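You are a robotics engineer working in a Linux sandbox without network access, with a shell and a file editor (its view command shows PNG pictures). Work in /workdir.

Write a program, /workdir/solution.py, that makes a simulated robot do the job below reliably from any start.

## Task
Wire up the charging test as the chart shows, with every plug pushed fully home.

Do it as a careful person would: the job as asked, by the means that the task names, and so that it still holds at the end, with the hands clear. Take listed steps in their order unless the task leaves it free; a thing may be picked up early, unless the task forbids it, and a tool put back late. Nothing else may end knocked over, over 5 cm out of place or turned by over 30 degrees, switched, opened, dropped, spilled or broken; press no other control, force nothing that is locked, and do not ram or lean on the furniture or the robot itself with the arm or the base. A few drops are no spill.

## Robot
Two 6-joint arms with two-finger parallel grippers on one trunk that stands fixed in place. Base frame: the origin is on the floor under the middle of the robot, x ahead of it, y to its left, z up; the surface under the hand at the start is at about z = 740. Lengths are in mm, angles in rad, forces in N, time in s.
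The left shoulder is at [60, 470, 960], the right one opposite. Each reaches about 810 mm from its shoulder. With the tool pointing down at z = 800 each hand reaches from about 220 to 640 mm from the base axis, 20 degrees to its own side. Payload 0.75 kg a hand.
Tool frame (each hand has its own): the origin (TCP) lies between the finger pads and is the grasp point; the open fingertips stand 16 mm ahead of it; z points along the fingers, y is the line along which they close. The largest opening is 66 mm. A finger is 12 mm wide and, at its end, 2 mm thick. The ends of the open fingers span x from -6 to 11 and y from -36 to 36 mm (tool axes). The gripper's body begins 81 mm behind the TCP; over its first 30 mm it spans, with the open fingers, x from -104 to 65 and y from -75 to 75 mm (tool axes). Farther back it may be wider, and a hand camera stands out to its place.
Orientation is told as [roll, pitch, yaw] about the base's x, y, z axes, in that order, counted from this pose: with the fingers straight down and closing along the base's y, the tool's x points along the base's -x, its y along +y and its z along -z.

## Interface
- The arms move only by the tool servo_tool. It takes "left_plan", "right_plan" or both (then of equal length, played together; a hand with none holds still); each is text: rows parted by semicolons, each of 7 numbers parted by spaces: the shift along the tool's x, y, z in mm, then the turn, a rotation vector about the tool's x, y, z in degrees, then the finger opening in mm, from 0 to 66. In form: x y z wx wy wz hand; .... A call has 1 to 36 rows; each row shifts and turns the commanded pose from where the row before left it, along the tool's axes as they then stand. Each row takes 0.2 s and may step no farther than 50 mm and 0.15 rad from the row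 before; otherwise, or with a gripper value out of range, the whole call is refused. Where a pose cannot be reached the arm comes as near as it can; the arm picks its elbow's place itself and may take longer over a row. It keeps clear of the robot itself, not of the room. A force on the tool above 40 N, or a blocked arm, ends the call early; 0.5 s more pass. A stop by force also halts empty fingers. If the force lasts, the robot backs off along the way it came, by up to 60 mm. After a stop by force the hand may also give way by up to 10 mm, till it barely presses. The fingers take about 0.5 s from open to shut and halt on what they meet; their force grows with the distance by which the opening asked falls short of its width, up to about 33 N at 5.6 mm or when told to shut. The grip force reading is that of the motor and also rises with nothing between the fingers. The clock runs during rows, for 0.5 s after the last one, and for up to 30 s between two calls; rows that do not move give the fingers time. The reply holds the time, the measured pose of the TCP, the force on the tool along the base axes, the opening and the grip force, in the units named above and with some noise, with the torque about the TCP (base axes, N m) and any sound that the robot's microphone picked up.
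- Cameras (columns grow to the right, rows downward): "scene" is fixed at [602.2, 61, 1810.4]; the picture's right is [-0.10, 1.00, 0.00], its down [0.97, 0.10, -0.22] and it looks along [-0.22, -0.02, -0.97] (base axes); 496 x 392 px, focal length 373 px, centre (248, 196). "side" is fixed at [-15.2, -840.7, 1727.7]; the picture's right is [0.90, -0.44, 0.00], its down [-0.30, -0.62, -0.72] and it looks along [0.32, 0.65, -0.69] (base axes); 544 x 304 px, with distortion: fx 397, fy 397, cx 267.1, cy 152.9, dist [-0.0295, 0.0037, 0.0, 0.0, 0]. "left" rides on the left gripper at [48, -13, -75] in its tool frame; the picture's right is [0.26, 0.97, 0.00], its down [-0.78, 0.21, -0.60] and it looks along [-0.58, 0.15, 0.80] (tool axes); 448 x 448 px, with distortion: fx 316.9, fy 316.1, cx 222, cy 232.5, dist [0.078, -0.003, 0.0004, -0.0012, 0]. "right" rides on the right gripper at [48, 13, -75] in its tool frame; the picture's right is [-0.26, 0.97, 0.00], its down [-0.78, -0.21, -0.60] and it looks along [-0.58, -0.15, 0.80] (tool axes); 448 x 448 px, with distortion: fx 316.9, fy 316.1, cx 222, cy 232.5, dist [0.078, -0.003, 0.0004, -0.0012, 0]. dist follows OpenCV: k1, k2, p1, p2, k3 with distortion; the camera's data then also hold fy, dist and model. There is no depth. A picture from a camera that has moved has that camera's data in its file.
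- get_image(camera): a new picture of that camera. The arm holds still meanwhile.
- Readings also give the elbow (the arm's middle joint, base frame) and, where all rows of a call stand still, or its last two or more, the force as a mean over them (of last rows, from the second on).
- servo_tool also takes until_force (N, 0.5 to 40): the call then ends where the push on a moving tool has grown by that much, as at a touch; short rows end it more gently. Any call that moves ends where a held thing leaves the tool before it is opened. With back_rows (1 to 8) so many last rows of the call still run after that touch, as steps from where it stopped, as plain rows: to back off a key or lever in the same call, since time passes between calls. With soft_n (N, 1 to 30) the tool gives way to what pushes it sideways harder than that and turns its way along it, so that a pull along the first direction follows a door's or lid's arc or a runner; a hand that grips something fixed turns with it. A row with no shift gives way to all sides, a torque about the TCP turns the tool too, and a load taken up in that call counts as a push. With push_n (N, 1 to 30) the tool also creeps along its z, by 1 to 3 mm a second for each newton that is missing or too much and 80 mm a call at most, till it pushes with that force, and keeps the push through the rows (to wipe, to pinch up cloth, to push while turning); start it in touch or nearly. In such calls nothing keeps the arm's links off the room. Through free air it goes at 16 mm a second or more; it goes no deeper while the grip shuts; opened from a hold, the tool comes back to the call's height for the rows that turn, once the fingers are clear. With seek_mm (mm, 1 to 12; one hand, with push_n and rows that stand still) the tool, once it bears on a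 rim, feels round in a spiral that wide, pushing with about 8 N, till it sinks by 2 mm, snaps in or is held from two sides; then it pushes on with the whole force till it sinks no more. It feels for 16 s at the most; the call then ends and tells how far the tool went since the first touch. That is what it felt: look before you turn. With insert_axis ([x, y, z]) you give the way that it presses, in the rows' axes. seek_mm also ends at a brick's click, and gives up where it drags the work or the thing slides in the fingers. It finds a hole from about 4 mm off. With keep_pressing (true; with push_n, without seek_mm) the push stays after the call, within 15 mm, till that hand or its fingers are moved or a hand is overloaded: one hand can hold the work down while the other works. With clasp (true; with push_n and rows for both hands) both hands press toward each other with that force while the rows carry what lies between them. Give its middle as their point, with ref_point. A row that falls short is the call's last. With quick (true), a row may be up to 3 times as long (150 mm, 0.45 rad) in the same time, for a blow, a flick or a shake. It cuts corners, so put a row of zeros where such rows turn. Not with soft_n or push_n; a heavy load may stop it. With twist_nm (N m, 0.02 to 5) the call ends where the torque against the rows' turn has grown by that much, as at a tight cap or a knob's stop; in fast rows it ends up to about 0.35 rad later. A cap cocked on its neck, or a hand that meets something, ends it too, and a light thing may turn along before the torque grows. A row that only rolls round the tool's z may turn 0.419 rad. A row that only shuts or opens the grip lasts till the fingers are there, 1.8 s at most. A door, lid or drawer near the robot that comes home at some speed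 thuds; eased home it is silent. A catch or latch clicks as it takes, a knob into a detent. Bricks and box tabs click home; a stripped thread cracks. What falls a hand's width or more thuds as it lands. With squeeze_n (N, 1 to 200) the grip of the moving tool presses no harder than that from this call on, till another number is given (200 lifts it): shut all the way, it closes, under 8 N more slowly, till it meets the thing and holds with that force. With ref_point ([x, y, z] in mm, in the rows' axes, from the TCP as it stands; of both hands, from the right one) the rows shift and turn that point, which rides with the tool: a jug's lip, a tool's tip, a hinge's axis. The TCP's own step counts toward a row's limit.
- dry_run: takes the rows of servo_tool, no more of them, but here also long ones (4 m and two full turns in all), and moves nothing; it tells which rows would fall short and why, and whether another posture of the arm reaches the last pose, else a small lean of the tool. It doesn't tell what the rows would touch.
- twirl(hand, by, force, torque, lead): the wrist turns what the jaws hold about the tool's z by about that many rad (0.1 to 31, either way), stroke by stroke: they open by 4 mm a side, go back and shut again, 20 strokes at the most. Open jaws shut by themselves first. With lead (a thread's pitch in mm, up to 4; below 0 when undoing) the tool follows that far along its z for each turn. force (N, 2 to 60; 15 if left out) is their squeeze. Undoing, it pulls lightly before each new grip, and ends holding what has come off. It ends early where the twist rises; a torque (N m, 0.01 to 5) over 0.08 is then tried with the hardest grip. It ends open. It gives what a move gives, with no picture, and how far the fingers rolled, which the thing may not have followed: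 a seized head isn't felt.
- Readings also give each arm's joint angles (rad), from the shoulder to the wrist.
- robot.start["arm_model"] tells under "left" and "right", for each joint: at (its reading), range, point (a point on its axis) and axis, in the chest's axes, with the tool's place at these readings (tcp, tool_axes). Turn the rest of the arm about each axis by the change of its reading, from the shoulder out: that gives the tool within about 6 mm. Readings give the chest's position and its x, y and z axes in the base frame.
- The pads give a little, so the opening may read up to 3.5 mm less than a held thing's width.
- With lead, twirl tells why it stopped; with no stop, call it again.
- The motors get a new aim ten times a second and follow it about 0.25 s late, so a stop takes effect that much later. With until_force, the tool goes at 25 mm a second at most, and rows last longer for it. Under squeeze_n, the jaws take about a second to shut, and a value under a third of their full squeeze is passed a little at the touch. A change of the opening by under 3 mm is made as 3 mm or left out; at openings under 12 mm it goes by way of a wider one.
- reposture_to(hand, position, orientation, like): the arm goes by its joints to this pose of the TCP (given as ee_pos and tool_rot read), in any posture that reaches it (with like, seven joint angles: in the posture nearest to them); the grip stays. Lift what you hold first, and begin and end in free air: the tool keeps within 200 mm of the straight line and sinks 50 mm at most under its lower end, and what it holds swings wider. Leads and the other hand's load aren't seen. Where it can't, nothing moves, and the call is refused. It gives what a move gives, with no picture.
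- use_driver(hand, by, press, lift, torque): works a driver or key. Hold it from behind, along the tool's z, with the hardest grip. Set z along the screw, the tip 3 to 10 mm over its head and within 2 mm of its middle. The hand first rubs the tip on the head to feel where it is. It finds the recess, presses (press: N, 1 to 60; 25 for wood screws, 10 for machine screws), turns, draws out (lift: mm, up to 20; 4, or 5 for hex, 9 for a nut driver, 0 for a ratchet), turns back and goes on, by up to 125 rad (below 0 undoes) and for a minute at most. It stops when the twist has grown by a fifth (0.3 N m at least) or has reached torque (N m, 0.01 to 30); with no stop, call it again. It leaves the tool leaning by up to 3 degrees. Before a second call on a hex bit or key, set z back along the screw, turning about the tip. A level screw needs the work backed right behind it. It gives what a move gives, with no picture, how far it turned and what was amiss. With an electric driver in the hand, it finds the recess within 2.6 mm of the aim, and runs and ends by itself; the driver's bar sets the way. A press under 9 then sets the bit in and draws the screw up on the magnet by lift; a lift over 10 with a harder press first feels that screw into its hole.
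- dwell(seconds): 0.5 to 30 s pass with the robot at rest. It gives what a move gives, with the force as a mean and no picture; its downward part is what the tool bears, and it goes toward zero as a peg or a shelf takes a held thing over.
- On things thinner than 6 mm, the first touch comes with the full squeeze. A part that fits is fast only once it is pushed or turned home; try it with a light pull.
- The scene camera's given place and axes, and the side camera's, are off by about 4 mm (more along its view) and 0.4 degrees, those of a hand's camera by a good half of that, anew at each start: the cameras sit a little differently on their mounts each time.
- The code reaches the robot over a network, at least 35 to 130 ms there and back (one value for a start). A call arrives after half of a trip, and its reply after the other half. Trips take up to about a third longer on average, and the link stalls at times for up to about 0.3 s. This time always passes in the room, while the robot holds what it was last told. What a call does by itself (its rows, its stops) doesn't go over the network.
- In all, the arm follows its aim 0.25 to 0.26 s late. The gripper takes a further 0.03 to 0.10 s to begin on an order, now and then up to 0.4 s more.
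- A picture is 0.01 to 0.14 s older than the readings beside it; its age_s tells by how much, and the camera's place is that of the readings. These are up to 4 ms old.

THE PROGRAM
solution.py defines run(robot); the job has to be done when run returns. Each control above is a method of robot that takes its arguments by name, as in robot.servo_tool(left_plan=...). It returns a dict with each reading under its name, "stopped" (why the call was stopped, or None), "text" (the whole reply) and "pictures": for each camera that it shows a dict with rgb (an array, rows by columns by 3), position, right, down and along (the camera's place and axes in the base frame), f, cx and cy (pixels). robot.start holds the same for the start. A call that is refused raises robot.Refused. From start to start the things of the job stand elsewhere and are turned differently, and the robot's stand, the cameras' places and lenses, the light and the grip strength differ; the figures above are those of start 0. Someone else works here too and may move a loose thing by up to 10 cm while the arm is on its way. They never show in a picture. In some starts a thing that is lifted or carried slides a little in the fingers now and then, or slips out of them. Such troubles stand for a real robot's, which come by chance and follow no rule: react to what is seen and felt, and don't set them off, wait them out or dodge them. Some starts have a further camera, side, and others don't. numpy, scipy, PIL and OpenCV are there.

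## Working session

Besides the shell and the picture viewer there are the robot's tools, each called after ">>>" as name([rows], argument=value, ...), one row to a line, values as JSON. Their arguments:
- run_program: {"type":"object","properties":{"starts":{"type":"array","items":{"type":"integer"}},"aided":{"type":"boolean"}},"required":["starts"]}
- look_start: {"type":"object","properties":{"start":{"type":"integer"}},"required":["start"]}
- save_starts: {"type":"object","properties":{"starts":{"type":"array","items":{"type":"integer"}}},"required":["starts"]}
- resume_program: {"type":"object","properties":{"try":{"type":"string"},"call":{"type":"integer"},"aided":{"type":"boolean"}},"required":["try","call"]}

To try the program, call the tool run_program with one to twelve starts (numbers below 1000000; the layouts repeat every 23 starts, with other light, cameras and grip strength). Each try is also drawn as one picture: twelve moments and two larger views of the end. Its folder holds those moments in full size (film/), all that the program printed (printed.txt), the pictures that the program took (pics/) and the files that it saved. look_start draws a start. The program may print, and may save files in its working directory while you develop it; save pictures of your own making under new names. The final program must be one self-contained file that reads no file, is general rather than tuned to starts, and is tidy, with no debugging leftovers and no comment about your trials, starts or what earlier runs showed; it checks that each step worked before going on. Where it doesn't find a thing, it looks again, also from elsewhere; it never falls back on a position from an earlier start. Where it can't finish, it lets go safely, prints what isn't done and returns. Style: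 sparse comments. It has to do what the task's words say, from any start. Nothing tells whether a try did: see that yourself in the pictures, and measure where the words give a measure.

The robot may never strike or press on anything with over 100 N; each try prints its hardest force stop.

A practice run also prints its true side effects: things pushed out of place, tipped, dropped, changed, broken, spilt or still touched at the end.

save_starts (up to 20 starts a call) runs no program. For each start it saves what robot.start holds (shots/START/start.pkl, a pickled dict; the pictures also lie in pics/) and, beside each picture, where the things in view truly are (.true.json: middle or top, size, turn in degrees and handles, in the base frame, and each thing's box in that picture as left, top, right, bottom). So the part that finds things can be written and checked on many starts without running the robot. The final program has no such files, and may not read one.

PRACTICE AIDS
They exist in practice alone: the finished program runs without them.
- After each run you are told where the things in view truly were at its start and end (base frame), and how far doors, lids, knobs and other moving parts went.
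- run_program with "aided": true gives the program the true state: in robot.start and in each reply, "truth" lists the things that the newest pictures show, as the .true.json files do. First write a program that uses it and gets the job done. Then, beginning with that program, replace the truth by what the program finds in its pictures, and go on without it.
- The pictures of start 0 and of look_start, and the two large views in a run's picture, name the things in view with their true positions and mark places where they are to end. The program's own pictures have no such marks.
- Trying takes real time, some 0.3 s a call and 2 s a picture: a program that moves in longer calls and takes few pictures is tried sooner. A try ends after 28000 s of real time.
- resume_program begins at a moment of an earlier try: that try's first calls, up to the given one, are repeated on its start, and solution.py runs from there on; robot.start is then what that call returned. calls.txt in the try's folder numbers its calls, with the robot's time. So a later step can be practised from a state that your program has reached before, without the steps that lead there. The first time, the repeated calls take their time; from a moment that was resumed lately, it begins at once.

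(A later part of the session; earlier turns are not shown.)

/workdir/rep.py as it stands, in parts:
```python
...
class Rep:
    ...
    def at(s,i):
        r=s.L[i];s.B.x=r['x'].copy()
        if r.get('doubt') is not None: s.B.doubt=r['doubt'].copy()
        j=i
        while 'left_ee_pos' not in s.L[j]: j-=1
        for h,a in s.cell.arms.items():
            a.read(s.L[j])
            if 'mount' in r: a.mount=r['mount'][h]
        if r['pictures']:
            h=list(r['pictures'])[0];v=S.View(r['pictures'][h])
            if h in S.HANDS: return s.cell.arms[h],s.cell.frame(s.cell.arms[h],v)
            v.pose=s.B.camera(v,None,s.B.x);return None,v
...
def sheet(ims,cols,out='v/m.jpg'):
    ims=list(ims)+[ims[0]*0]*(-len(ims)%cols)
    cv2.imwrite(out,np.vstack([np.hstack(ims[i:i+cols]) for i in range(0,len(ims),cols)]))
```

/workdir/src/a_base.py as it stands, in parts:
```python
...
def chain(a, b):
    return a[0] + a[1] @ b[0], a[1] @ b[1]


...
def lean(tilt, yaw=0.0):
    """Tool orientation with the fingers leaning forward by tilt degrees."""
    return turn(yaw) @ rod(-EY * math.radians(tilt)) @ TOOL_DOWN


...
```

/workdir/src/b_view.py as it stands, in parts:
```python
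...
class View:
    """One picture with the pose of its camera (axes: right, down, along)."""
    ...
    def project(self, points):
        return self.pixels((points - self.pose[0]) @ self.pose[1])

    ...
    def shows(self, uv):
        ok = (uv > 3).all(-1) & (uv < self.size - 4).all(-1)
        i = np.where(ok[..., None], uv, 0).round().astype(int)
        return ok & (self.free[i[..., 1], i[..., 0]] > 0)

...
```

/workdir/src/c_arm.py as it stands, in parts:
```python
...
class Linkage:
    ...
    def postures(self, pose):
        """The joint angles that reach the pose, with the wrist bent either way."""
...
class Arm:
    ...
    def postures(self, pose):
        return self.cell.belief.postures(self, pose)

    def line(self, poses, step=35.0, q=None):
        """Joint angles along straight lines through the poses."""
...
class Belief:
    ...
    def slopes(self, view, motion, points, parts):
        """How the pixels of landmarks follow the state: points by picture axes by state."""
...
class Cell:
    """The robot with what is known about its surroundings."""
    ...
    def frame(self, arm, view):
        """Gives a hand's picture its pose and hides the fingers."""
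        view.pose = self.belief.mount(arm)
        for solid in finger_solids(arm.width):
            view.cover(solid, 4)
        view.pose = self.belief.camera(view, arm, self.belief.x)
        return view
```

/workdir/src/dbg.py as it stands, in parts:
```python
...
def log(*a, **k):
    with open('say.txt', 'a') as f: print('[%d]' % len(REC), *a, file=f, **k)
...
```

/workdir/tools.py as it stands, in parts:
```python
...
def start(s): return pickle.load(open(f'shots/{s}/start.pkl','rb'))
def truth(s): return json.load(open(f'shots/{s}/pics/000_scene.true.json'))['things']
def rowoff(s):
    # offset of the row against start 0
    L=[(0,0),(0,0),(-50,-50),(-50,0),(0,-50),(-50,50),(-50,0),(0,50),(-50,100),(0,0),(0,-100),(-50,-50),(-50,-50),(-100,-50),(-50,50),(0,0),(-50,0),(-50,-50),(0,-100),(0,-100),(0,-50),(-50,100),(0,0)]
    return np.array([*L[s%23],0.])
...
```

```bash
cd /workdir/runs/012_start0; cut -c1-200 say.txt | grep -v "^('" | tail -n +15 | grep -v "absorb\|share\|miss\|\] w \|\] at \|held"
```

```text
[15]
[15] ===== left narrow RED phone [-103.35  278.06    3.93] -16.0
[17] table 1.0 [ 0.6  -0.81  0.55 -0.45 -0.08 -0.51]
[38] settle 2.09006633816465 [ 0.07 -0.95  1.79 -0.08 -0.53 -0.23]
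[39] touch [ 1.06 -1.39  0.56 -0.27 -0.1   0.  ] [-7.9  4.1  6.5]
[40] push3 [ 1.51 -1.49  0.57 -0.02 -0.11  0.16] [-10.9   1.4   6.3]
[41]    seen [ 1.43 -1.08  0.28  0.08  0.25  0.14] [-14.12  -0.28  28.68]
[42] dither 0.6 [ 1.35 -1.22  0.49 -0.01 -0.1  -0.05] [-8.1  3.1  3.8]
[43] dither 1 [ 2.03 -1.52  0.39 -0.19 -0.1  -0.32] [-11.3   3.    5.6]
[44] dither 1.4 [ 1.73 -1.36  0.39 -0.19 -0.09 -0.2 ] [-8.   2.   4.1]
[45] dither 1.8 [ 2.11 -1.46  0.29 -0.03 -0.05  0.28] [-11.9   5.1   4.6]
[46] dither 2.2 [ 2.   -1.49  0.13  0.05  0.12  0.06] [-12.4   4.6   4.4]
[47] dither 2.6 [ 1.8  -1.32 -0.13  0.05 -0.04  0.01] [-9.1  2.3  4.4]
[48] dither 3 [ 1.38 -1.1  -0.12  0.13 -0.08 -0.2 ] [-9.6  2.7  4.6]
[49] dither 3.5 [ 1.23  0.08 -0.07  0.26 -0.24  0.08] [-10.8   3.8   5.7]
[50]    seen [ 1.44  0.42  0.35  0.3  -1.2   0.15] [-14.44  -0.28  28.35]
[55] after 0.10909090909090909 [ 0.87 -6.18  5.49 -0.45 -0.79 -0.8 ]
[57]
[57] ===== left wide HUB 2 [-72.84 374.55   3.8 ] -5.0
[57] swing 0.09312574256607892 [ 0.29  0.1   2.34  1.65 -0.12 -1.48]
[61] table 1.0 [ 0.32 -1.1   0.73 -0.29  0.24 -0.15]
[82] settle 0.502286445932468 [-0.65  0.28  0.1   0.03 -0.12  0.29]
[83] touch [-0.56 -0.78  0.22  0.13 -0.06 -0.16] [-6.3  8.3  1.8]
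[84] push3 [ 0.48 -0.7  -0.05 -0.36  0.16  0.07] [ 1.2 -4.4 -2.1]
[85]    seen [ 0.38 -0.14  0.16 -0.39  0.33  0.21] [-16.8   -0.53  30.38]
[86] dither 0.6 [ 1.81  0.06  0.17  0.24 -0.06 -0.32] [-7.3  5.8  1.5]
[87] dither 1 [ 2.11 -0.15  0.16  0.16 -0.06 -0.28] [-2.8 -0.2  0.2]
[88] dither 1.4 [ 2.06 -0.26  0.12  0.25  0.12 -0.44] [-8.1  5.8  2.1]
[89] dither 1.8 [ 2.12 -0.43  0.03  0.34  0.24 -0.38] [-10.8   9.4   3.3]
[90] dither 2.2 [ 2.12 -0.31  0.15  0.35 -0.   -0.66] [-9.8  7.7  0.7]
[91] dither 2.6 [ 1.81 -0.25  0.07 -0.04  0.11 -0.36] [-5.8  2.4 -0.5]
[92] dither 3 [ 1.7   0.15  0.06  0.28  0.11 -0.06] [-10.4   9.1   1.4]
[93] dither 3.5 [ 1.97  0.1   0.06  0.28 -0.07 -0.11] [-8.4  8.3  1.3]
[94]    seen [ 2.    0.36  0.17  0.24 -0.09  0.11] [-16.73  -0.4   30.39]
[99] after 0.0 [-3.32 -1.14 -3.02 -2.06 13.24 -6.31]
[99] swing 0.9582886005692781 [ 0.31 -0.13  2.14  0.03  1.24  0.31]
[103]
[103] ===== right round SUPPLY OUT [ -85.34 -128.29    4.7 ] -14.999999999999998
[105] table 0.8518518518518519 [ 0.78 -0.73 -0.58 -0.28  0.03  0.06]
[120] settle 0.3982658467856044 [-1.38 -0.24  0.26 -0.12  0.1  -0.25]
[121] touch [ 1.08  0.21  0.12 -0.33 -0.29  0.01] [-6.  -4.5  2.7]
[122] push3 [ 1.99 -0.35  0.47 -0.02 -0.06 -0.03] [ 0.   4.7 -2.6]
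[123]    seen [ 2.   -0.01  0.32  0.04  0.57 -0.02] [-18.62  -0.23  32.34]
[124] dither 0.6 [ 3.56 -0.    0.46 -0.1  -0.19  0.07] [-0.6  5.  -1.8]
[125]    seen [ 3.4  -0.02 -0.35 -0.1   1.36 -0.  ] [-18.08  -0.28  32.9 ]
[126] 6 [ 4.91 -0.13 -0.48 -0.11  1.24 -0.  ] [-12.   -6.1   3.9] 9.9
[127] 9 [ 5.79 -0.32 -0.66 -0.53  1.32  0.16] [-15.3  -6.1   4.4] 9.9
[128] 12 [ 6.87 -0.41 -0.6  -0.77  1.34  0.37] [-19.2  -7.6   3.9] 9.9
[129] REPLY None ['heard: snap']
[129] 15 [10.67 -0.69 -0.43 -0.8   1.13  0.77] [-15.2  -2.    1.1] 9.9
[130]    seen [10.59  0.09 -0.44 -0.83  1.51  0.93] [-17.96  -0.15  33.04]
[131] relaxed [10.49  0.4  -0.43 -0.82  1.5   0.81] [-5.7 -3.3  4.5]
[132]    seen [10.51  0.39 -0.36 -0.85  1.5   0.91] [-17.99  -0.01  33.03]
[135] after 1.0 [ 2.3  -0.52 -0.87 -2.52  0.53  0.31]
[137]
[137] ===== right round HUB IN [-109.69 -227.17    4.63] -25.999999999999996
[139] table 0.9074074074074074 [ 1.13 -1.06 -0.57 -0.56  0.01  0.44]
[160] settle 0.2030820949169784 [-1.72 -0.04  0.18  0.2  -0.16 -0.07]
[161] touch [ 0.39  0.12  2.14  0.24  0.02 -0.18] [-5.7 -6.3  2.1]
[162] push3 [ 2.16 -0.08  1.64  0.08 -0.01  0.11] [-5.3 -2.   0.6]
[163]    seen [2.32 0.21 1.7  0.05 0.03 0.13] [-18.63  -0.76  32.51]
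[164] dither 0.6 [ 2.92 -0.57  0.01  0.2  -0.11 -0.21] [ 1.3  6.8 -3.5]
[165] dither 1 [ 3.65 -0.62  0.01 -0.17  0.03  0.06] [ 2.   8.4 -2.9]
[166]    seen [ 3.81 -0.61  0.71 -0.16 -1.15  0.05] [-19.05  -0.77  32.06]
[167] 6 [ 4.09 -0.69  0.7  -0.26 -1.14  0.15] [-10.8  -6.3   1.3] 9.9
[168] 9 [ 4.7  -1.14  0.79 -0.35 -0.9   0.29] [-13.4  -6.8   0.6] 9.9
[169] 12 [ 6.25 -1.22  0.62 -0.37 -0.87  0.58] [-11.7  -1.7  -0.3] 9.9
[170] 15 [ 7.3  -1.24  0.89 -0.61 -0.85  0.9 ] [-20.1  -6.8   0.1] 9.9
[171] REPLY None ['heard: snap']
[171] 18 [11.41 -1.31  0.74 -0.59 -0.93  1.39] [-18.6  -3.5  -1.3] 9.9
[172]    seen [11.16 -0.55 -0.22 -0.54  1.01  1.42] [-18.39  -0.76  32.77]
[173] relaxed [10.75 -0.24 -0.24 -0.33  1.1   0.87] [-4.1 -5.7  1.6]
[174]    seen [11.02 -0.47 -0.22 -0.36  1.2   0.89] [-18.35  -0.76  32.81]
[177] after 1.0 [ 0.84 -0.82 -0.07 -1.68  0.48  1.86]
[179]
[179] ===== right narrow YELLOW phone [-164.16 -361.36    3.6 ] 22.0
[179] swing 0.16556398690134558 [ 0.28 -0.15  2.67 -0.66 -0.11  0.66]
[183] table 1.0 [ 0.46 -1.41 -0.05  0.06  0.02  0.38]
[205] settle 1.044414513524971 [-2.25 -0.89 -0.21 -0.11 -0.01  0.01]
[206] touch [ 0.11  0.52  0.44  0.25  0.05 -0.29] [-7.3 -2.3  2.8]
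[207] push3 [ 1.92  0.36  1.13  0.07 -0.52  0.  ] [-5.  -1.   2.4]
[208]    seen [ 1.93  0.58  0.98  0.15 -0.13 -0.04] [-14.16   0.45  29.02]
[209] dither 0.6 [ 4.51 -1.9   1.27  0.03 -0.39 -0.11] [2.4 0.7 0.2]
[210]    seen [ 4.37 -1.93  1.34  0.03 -0.17 -0.16] [-14.09   0.48  29.1 ]
[211] 6 [ 9.35 -3.73  4.34 -0.2  -0.65 -0.3 ] [-4.1 -0.6  1. ] 11.9
[212] 9 [13.03 -4.99  6.8  -0.28 -1.12 -0.45] [-10.4  -0.5   2.2] 11.9
[213] 12 [13.28 -4.68  6.77 -0.46 -1.01 -0.31] [-17.5  -0.8   2.2] 11.9
[214] 15 [13.34 -4.78  6.61 -0.55 -0.81 -0.38] [-22.4  -2.8   4.7] 11.9
[215] 18 [13.48 -4.75  6.55 -0.78 -0.66 -0.16] [-25.1  -1.7   3.7] 11.9
[216] 21 [13.62 -4.83  6.43 -0.78 -0.56 -0.27] [-29.2  -2.8   6.4] 11.9
[217] 24 [13.79 -4.62  6.28 -0.6  -0.45 -0.3 ] [-34.1  -2.1   7.6] 11.9
[218] 27 [13.82 -4.69  6.17 -0.6  -0.4  -0.41] [-37.6  -3.4   5.6] 11.9
[219] 30 [13.89 -4.7   6.15 -0.92 -0.3  -0.26] [-38.2  -3.9   7.5] 11.9
[220] REPLY stopped in row 2 (right hand): the force on the tool passed its limit at 40 N (the readings are from after the stop); the commanded pose is now the measured one ['stopped in row 2 (right h
[220] 33 [13.26 -3.59  5.63 -0.82  0.01 -0.19] [-0.6  0.2 -1.7] 11.9
[221]    seen [13.17 -3.52  5.68 -0.78 -0.35 -0.24] [-14.21   0.49  28.99]
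[222] relaxed [13.29 -3.89  6.08 -0.88 -0.67 -0.19] [-0.5  0.2 -1.6]
[223]    seen [13.21 -3.77  5.87 -0.87 -0.24 -0.2 ] [-14.06   0.51  29.14]
[226] after 0.24561403508771928 [ 3.93  2.41  0.27  1.25 -1.63 -2.17]
[226] swing 0.9429223331744856 [ 0.3  -0.15  2.16  0.08  1.2   0.32]
[230]
[230] ===== right wide METER OUT [-196.51 -252.37    3.7 ] 81.0
[230] swing 0.21187070889340712 [ 0.29  0.06  2.4  -1.95 -0.71  1.12]
[234] table 1.0 [ 0.72 -2.77 -0.06 -0.51  0.01  0.41]
[254] settle 0.9769658148357239 [-1.75 -0.96 -0.18 -0.16 -0.08  0.01]
[255] touch [ 0.42 -0.13 -0.68 -0.17 -0.08  0.23] [-7.  -3.7  3.2]
[256] push3 [ 0.93 -0.13 -0.48  0.06  0.17  0.07] [-3.3 -0.5 -3.4]
[257]    seen [ 0.89 -0.16 -0.22  0.03  0.22 -0.03] [-17.54   1.06  31.88]
[258] dither 0.6 [ 1.16 -0.32 -0.4  -0.12  0.07  0.21] [-3.1  0.2 -0.3]
[259] dither 1 [ 1.15 -0.42 -0.55 -0.3   0.13  0.46] [-2.  -0.2  1.1]
[260] dither 1.4 [ 1.93 -0.07 -0.49 -0.13 -0.04  0.44] [-2.2  0.6  2. ]
[261] dither 1.8 [ 1.98 -0.07 -0.42  0.01  0.05  0.08] [-3.9  0.6  1.5]
[262] dither 2.2 [ 2.35  0.01 -0.57  0.08 -0.16  0.11] [-5.   0.9  3.8]
[263] dither 2.6 [ 3.12  0.41 -0.55  0.07 -0.21  0.28] [-2.4  2.4  1.8]
[264]    seen [ 3.12  0.27  0.07  0.1  -0.88  0.12] [-17.85   1.02  31.62]
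[265] 6 [ 3.69  0.22  0.17  0.01 -0.92  0.39] [-10.1  -1.6   3.3] 15.7
[266] 9 [ 3.98  0.46 -0.02  0.01 -0.98  0.45] [-14.3  -2.4   4. ] 15.7
[267] 12 [ 4.21  0.49  0.   -0.17 -1.03  0.53] [-17.4  -3.5   3.2] 15.7
[268] 15 [ 5.24  0.27  0.09 -0.17 -0.82  0.58] [-20.8  -4.6   2.7] 15.7
[269] REPLY None ['heard: snap']
[269] 18 [ 8.91 -0.17  0.22 -0.24 -0.93  1.05] [-15.5  -0.8   0.6] 15.7
[270]    seen [ 8.76 -0.02 -0.13 -0.2  -0.37  0.84] [-17.56   0.86  31.86]
[271] relaxed [ 8.69  0.08 -0.22 -0.2  -0.38  0.67] [-3.5 -1.   3.4]
[272]    seen [ 8.75 -0.07 -0.2  -0.25 -0.37  0.5 ] [-17.55   0.78  31.87]
[275] after 1.0 [ 0.95 -0.4  -0.94 -0.82 -0.35 -0.5 ]
[275] swing 0.9433782543524876 [ 0.3  -0.15  2.16  0.08  1.2   0.32]
```

```bash
cd /workdir; cat > t3.py <<'E'
from rep import *
ims=[]
for run,h,lo,hi in (('010','left',27,96),('010','right',213,290),('012','right',110,204),('012','left',25,83)):
  L=log(run);X=[];prev=None
  for i in range(lo,hi):
    r=L[i]
    if 'left_ee_pos' not in r or h+'_plan' not in r['args']: continue
    aim,q,lead=r['aim'][h]
    if prev is not None: X.append(np.r_[aim-prev,q-prev,len(r['args'][h+'_plan'].split(';'))])
    prev=q
  x=np.array(X)
  for j in range(6):
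    im=np.full((320,320,3),255,np.uint8);s=160/.032
    for k in range(-3,4):
        cv2.line(im,(0,int(160+k*.01*s)),(320,int(160+k*.01*s)),(220,)*3 if k else (0,0,0));cv2.line(im,(int(160+k*.01*s),0),(int(160+k*.01*s),320),(220,)*3 if k else (0,0,0))
    for a,b,c in x[:,[j,6+j,12]]: cv2.circle(im,(int(160+s*a),int(160-s*b)),2,(255,0,0) if c==1 else (0,0,255),-1)
    cv2.putText(im,'%s %s%d'%(run,h[0],j),(5,20),0,.6,(0,0,0),1);ims.append(im)
sheet(ims,6)
E
python3 t3.py
```

```text
(no output)
```

View /workdir/v/m.jpg

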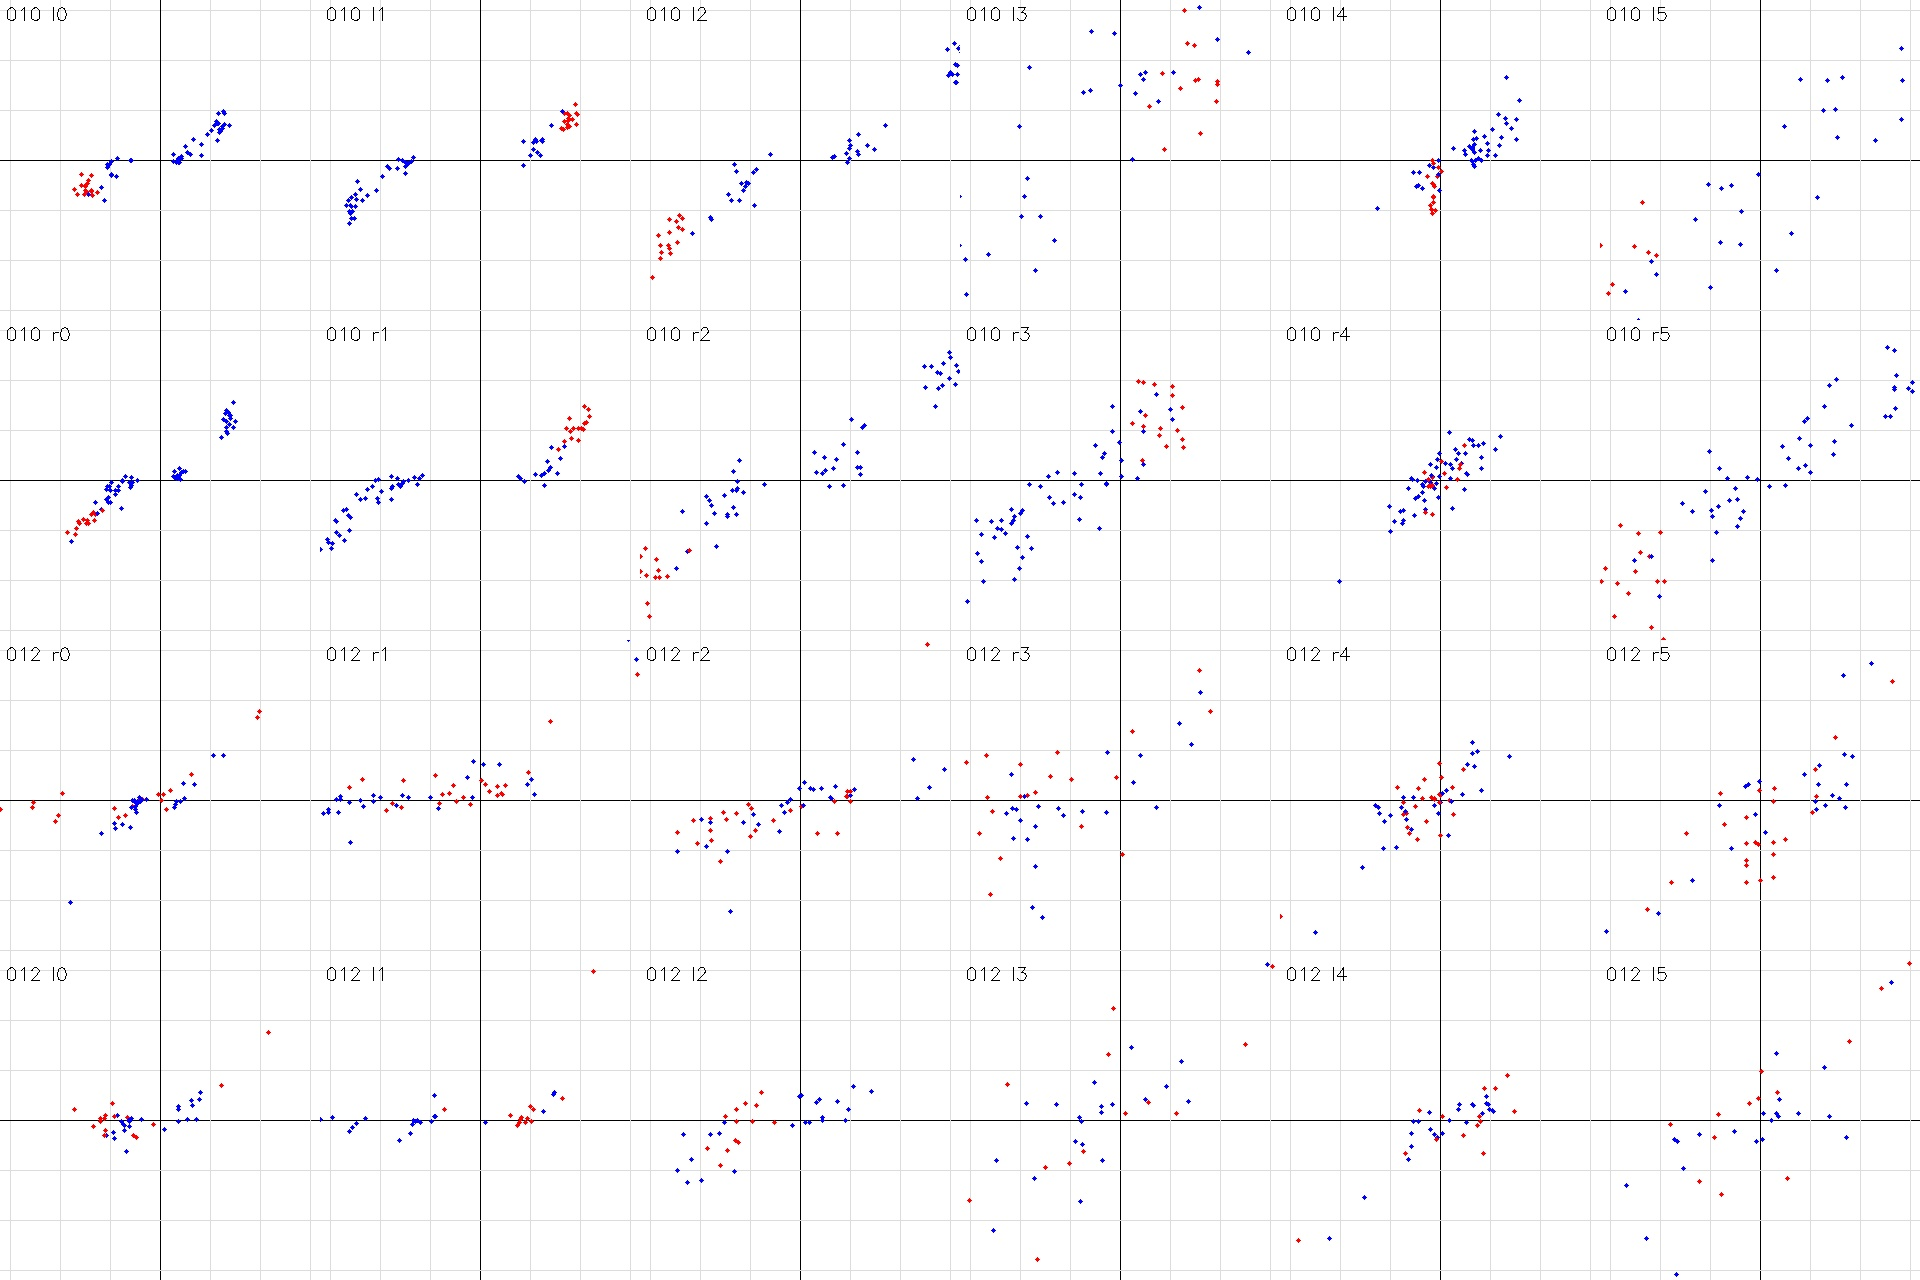

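```bash
cd /workdir; cat > t3.py <<'E'
from rep import *
P=[];Ls=[]
for s in range(23):
    T=truth(s);o=rowoff(s)+[537,0,740]
    P+=[np.array(t['centre'])-o for t in T if 'plug' in t['name']]
    Ls+=[np.r_[np.array(t['centre'])-o,t['size']] for t in T if 'lead' in t['name']]
    if s==0: print([t for t in T if 'lead' in t['name']])
P=np.array(P);Ls=np.array(Ls);print(len(P),P.min(0),P.max(0),Ls.min(0),Ls.max(0))
class F: start=start(0)
c=S.Cell(F);B=c.belief;B.x[:3]=537,0,740
arm=c.arms['left'];v=S.View(F.start['pictures']['left']);arm.width=66;c.frame(arm,v)
cv2.imwrite('v/m.jpg',np.hstack([v.rgb[...,::-1],(v.rgb[...,::-1]*(.4+.6*v.free[...,None])).astype(np.uint8)])[::-1,::-1])
import itertools
for row in ((537,0),(437,-100),(537,-100),(487,100)):
 B.x[:2]=row
 for name,ys in (('half',(-50,480)),('mid',(-200,200)),('out',(80,480))):
  g=np.array([[x,y,0] for x in np.linspace(-300,-10,7) for y in np.linspace(*ys,9)]);out=[]
  for h,tilt,yaw in itertools.product((250,300,350,400,450,500),(-30,-20,-10,0,10),np.radians([-90,-60,-30,-15,0,15,30])):
    R=S.lean(tilt,yaw);cam=S.chain((np.zeros(3),R),arm.mount)
    for dv in (-.15,-.25,-.35):
      ray=cam[1]@[0,dv,1];eye=g.mean(0)-ray*h/-ray[2];T=(eye-cam[0],R)
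      if max(map(arm.links.room,arm.postures(T)))<.08: continue
      v.pose=eye,cam[1];ok=v.shows(v.project(g));res=np.linalg.svd(v.slopes(g)[:,:,:2],compute_uv=False)[:,1]
      out.append((ok.mean(),np.percentile(res,10),np.median(res),h,tilt,np.degrees(yaw),dv))
  out=np.array(out);print(row,name);print(out[np.argsort(-(out[:,0]+.3*out[:,1]))[:3]])
E
python3 t3.py
```

```text
Traceback (most recent call last):
  File "/workdir/t3.py", line 6, in <module>
    Ls+=[np.r_[np.array(t['centre'])-o,t['size']] for t in T if 'lead' in t['name']]
                                       ~^^^^^^^^
KeyError: 'size'
```

View /workdir/v/m.jpg

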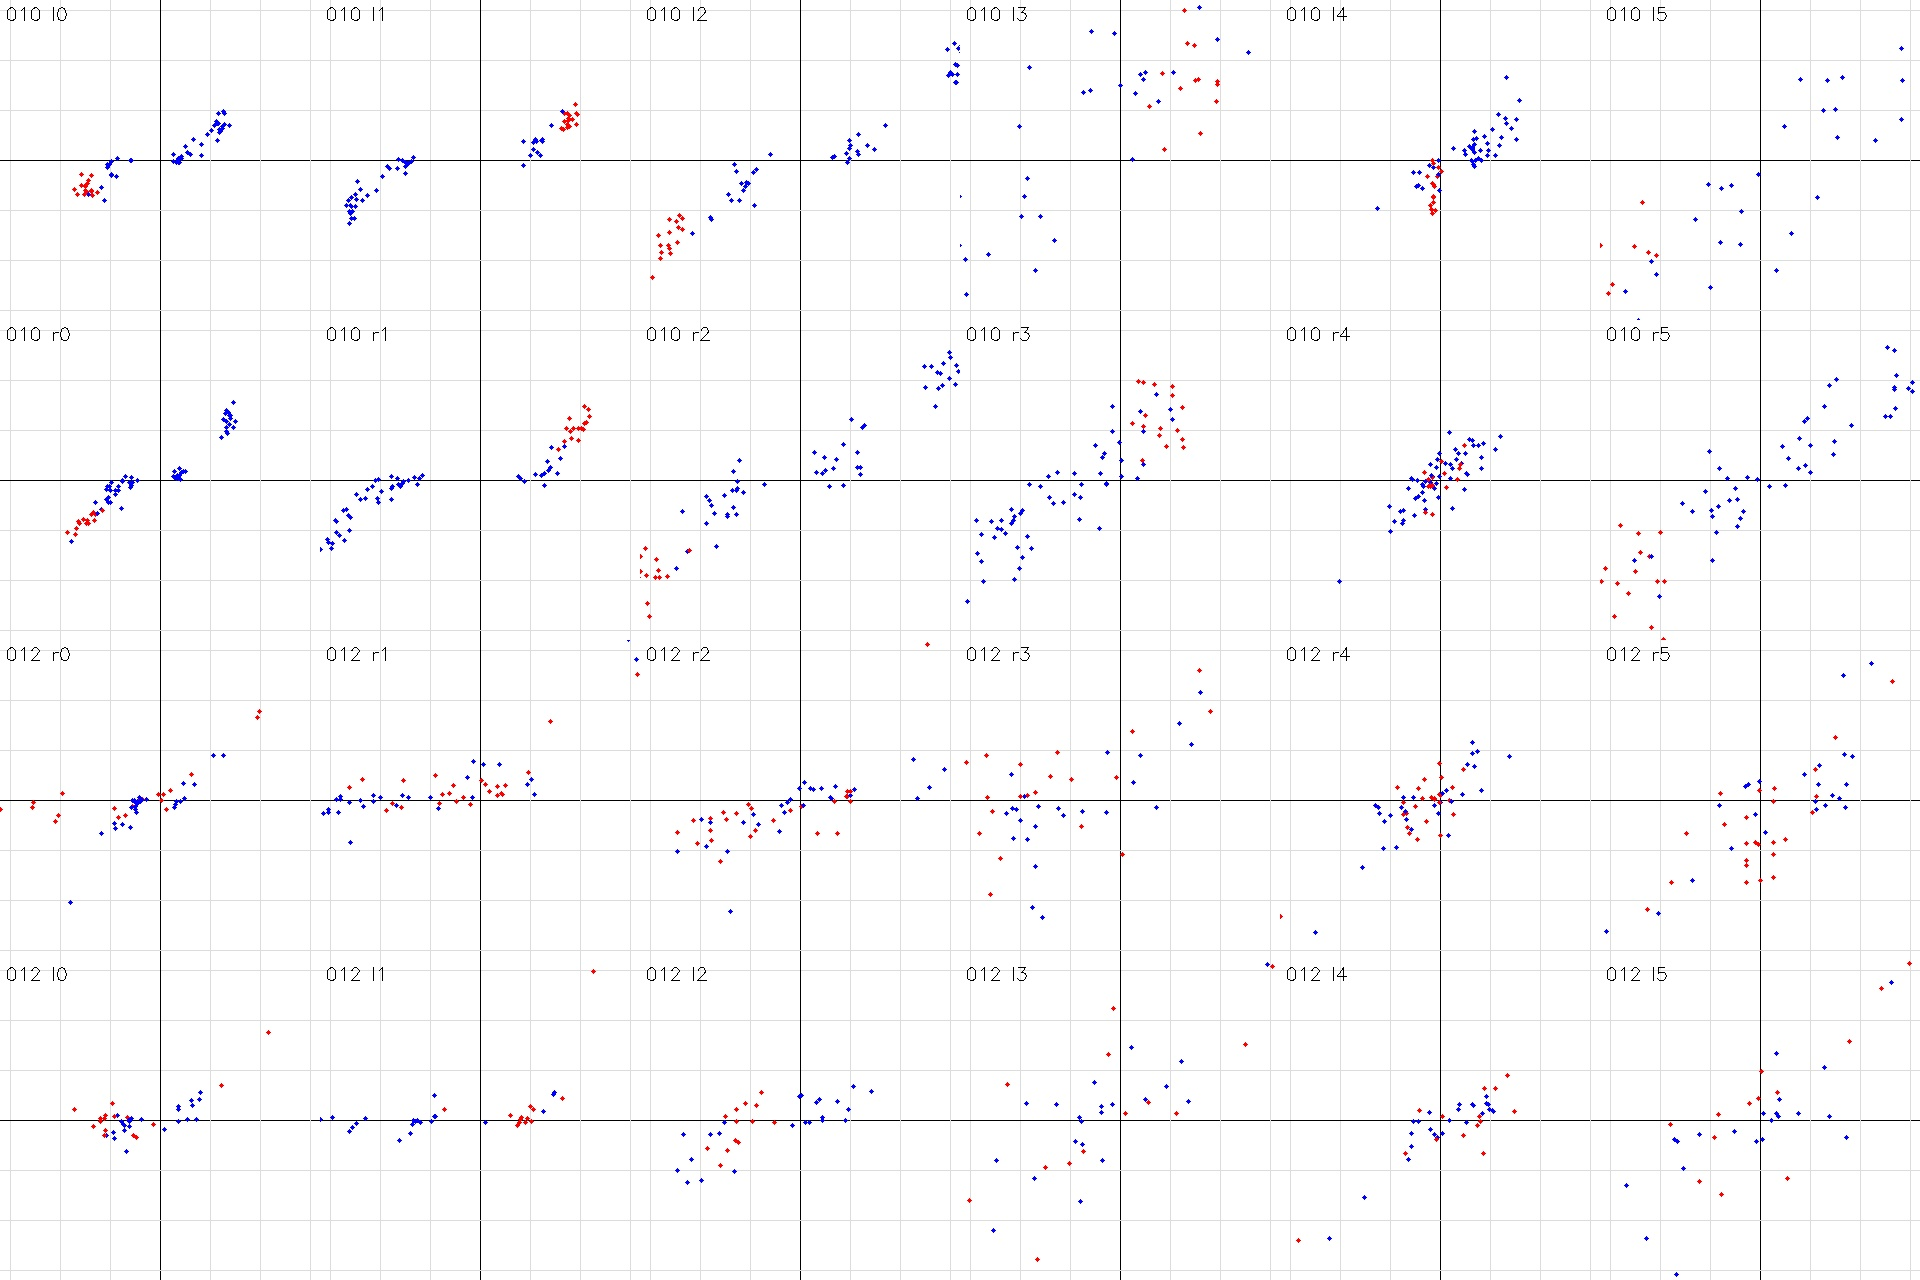

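```bash
cd /workdir; sed -i "s/,t\['size'\]\] for t in T if 'lead'/] for t in T if 'lead'/" t3.py; python3 t3.py
```

```text
[{'name': 'charging lead', 'centre': [366.0, 351.0, 742.0], 'corners': [[324.0, 326.0, 742.0], [415.0, 283.0, 744.0], [442.0, 384.0, 744.0], [347.0, 395.0, 742.0]], 'top_z': 744.0, 'box': [332, 191, 374, 234]}, {'name': 'charging lead', 'centre': [367.0, -25.0, 742.0], 'corners': [[315.0, -19.0, 742.0], [373.0, -69.0, 742.0], [459.0, -23.0, 744.0], [377.0, 52.0, 744.0]], 'top_z': 744.0, 'box': [211, 178, 253, 226]}, {'name': 'charging lead', 'centre': [376.0, -16.0, 743.0], 'corners': [[350.0, 24.0, 742.0], [342.0, -52.0, 745.0], [441.0, -70.0, 744.0], [441.0, 37.0, 744.0]], 'top_z': 746.0, 'box': [209, 183, 249, 221]}, {'name': 'charging lead', 'centre': [274.0, -347.0, 741.0], 'corners': [[231.0, -325.0, 738.0], [257.0, -393.0, 741.0], [355.0, -370.0, 744.0], [313.0, -274.0, 744.0]], 'top_z': 744.0, 'box': [107, 140, 146, 178]}, {'name': 'power lead', 'centre': [357.0, -157.0, 742.0], 'corners': [[315.0, -182.0, 742.0], [406.0, -224.0, 745.0], [433.0, -123.0, 745.0], [338.0, -113.0, 742.0]], 'top_z': 745.0, 'box': [158, 172, 201, 213]}]
230 [-224. -444.    4.] [ -5. 408.   6.] [-284. -405.   -2.] [-100.  362.    5.]
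(537, 0) half
[[  0.98   0.25   0.41 500.    10.   -90.    -0.15]
 [  0.92   0.41   0.57 500.   -10.   -90.    -0.15]
 [  0.94   0.33   0.51 500.     0.   -90.    -0.15]]
(537, 0) mid
[[  1.     0.36   0.49 500.     0.   -90.    -0.15]
 [  0.98   0.38   0.55 450.     0.   -90.    -0.15]
 [  1.     0.3    0.45 450.    10.   -90.    -0.15]]
(537, 0) out
[[  1.     0.52   0.61 500.   -20.   -90.    -0.15]
 [  0.95   0.64   0.69 450.   -30.   -90.    -0.15]
 [  1.     0.44   0.56 500.   -10.   -90.    -0.15]]
(437, -100) half
[[  0.98   0.25   0.41 500.    10.   -90.    -0.15]
 [  0.92   0.41   0.57 500.   -10.   -90.    -0.15]
 [  0.94   0.33   0.51 500.     0.   -90.    -0.15]]
(437, -100) mid
[[  1.     0.36   0.49 500.     0.   -90.    -0.15]
 [  0.98   0.38   0.55 450.     0.   -90.    -0.15]
 [  1.     0.3    0.45 450.    10.   -90.    -0.15]]
(437, -100) out
[[  1.     0.44   0.56 500.   -10.   -90.    -0.15]
 [  0.94   0.57   0.68 450.   -20.   -90.    -0.15]
 [  1.     0.36   0.49 500.     0.   -90.    -0.15]]
(537, -100) half
[[  0.98   0.25   0.41 500.    10.   -90.    -0.15]
 [  0.92   0.41   0.57 500.   -10.   -90.    -0.15]
 [  0.94   0.33   0.51 500.     0.   -90.    -0.15]]
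(537, -100) mid
[[  0.98   0.38   0.55 450.     0.   -90.    -0.15]
 [  1.     0.3    0.45 450.    10.   -90.    -0.15]
 [  1.     0.28   0.41 500.    10.   -90.    -0.15]]
(537, -100) out
[[  1.     0.44   0.56 500.   -10.   -90.    -0.15]
 [  0.94   0.57   0.68 450.   -20.   -90.    -0.15]
 [  1.     0.36   0.49 500.     0.   -90.    -0.15]]
(487, 100) half
[[  0.92   0.5    0.61 500.   -20.   -90.    -0.15]
 [  0.98   0.25   0.41 500.    10.   -90.    -0.15]
 [  0.86   0.63   0.7  450.   -30.   -90.    -0.15]]
(487, 100) mid
[[  1.     0.44   0.56 500.   -10.   -90.    -0.15]
 [  1.     0.36   0.49 500.     0.   -90.    -0.15]
 [  0.98   0.38   0.55 450.     0.   -90.    -0.15]]
(487, 100) out
[[  1.     0.58   0.63 500.   -30.   -90.    -0.15]
 [  1.     0.52   0.61 500.   -20.   -90.    -0.15]
 [  0.95   0.64   0.69 450.   -30.   -90.    -0.15]]
```

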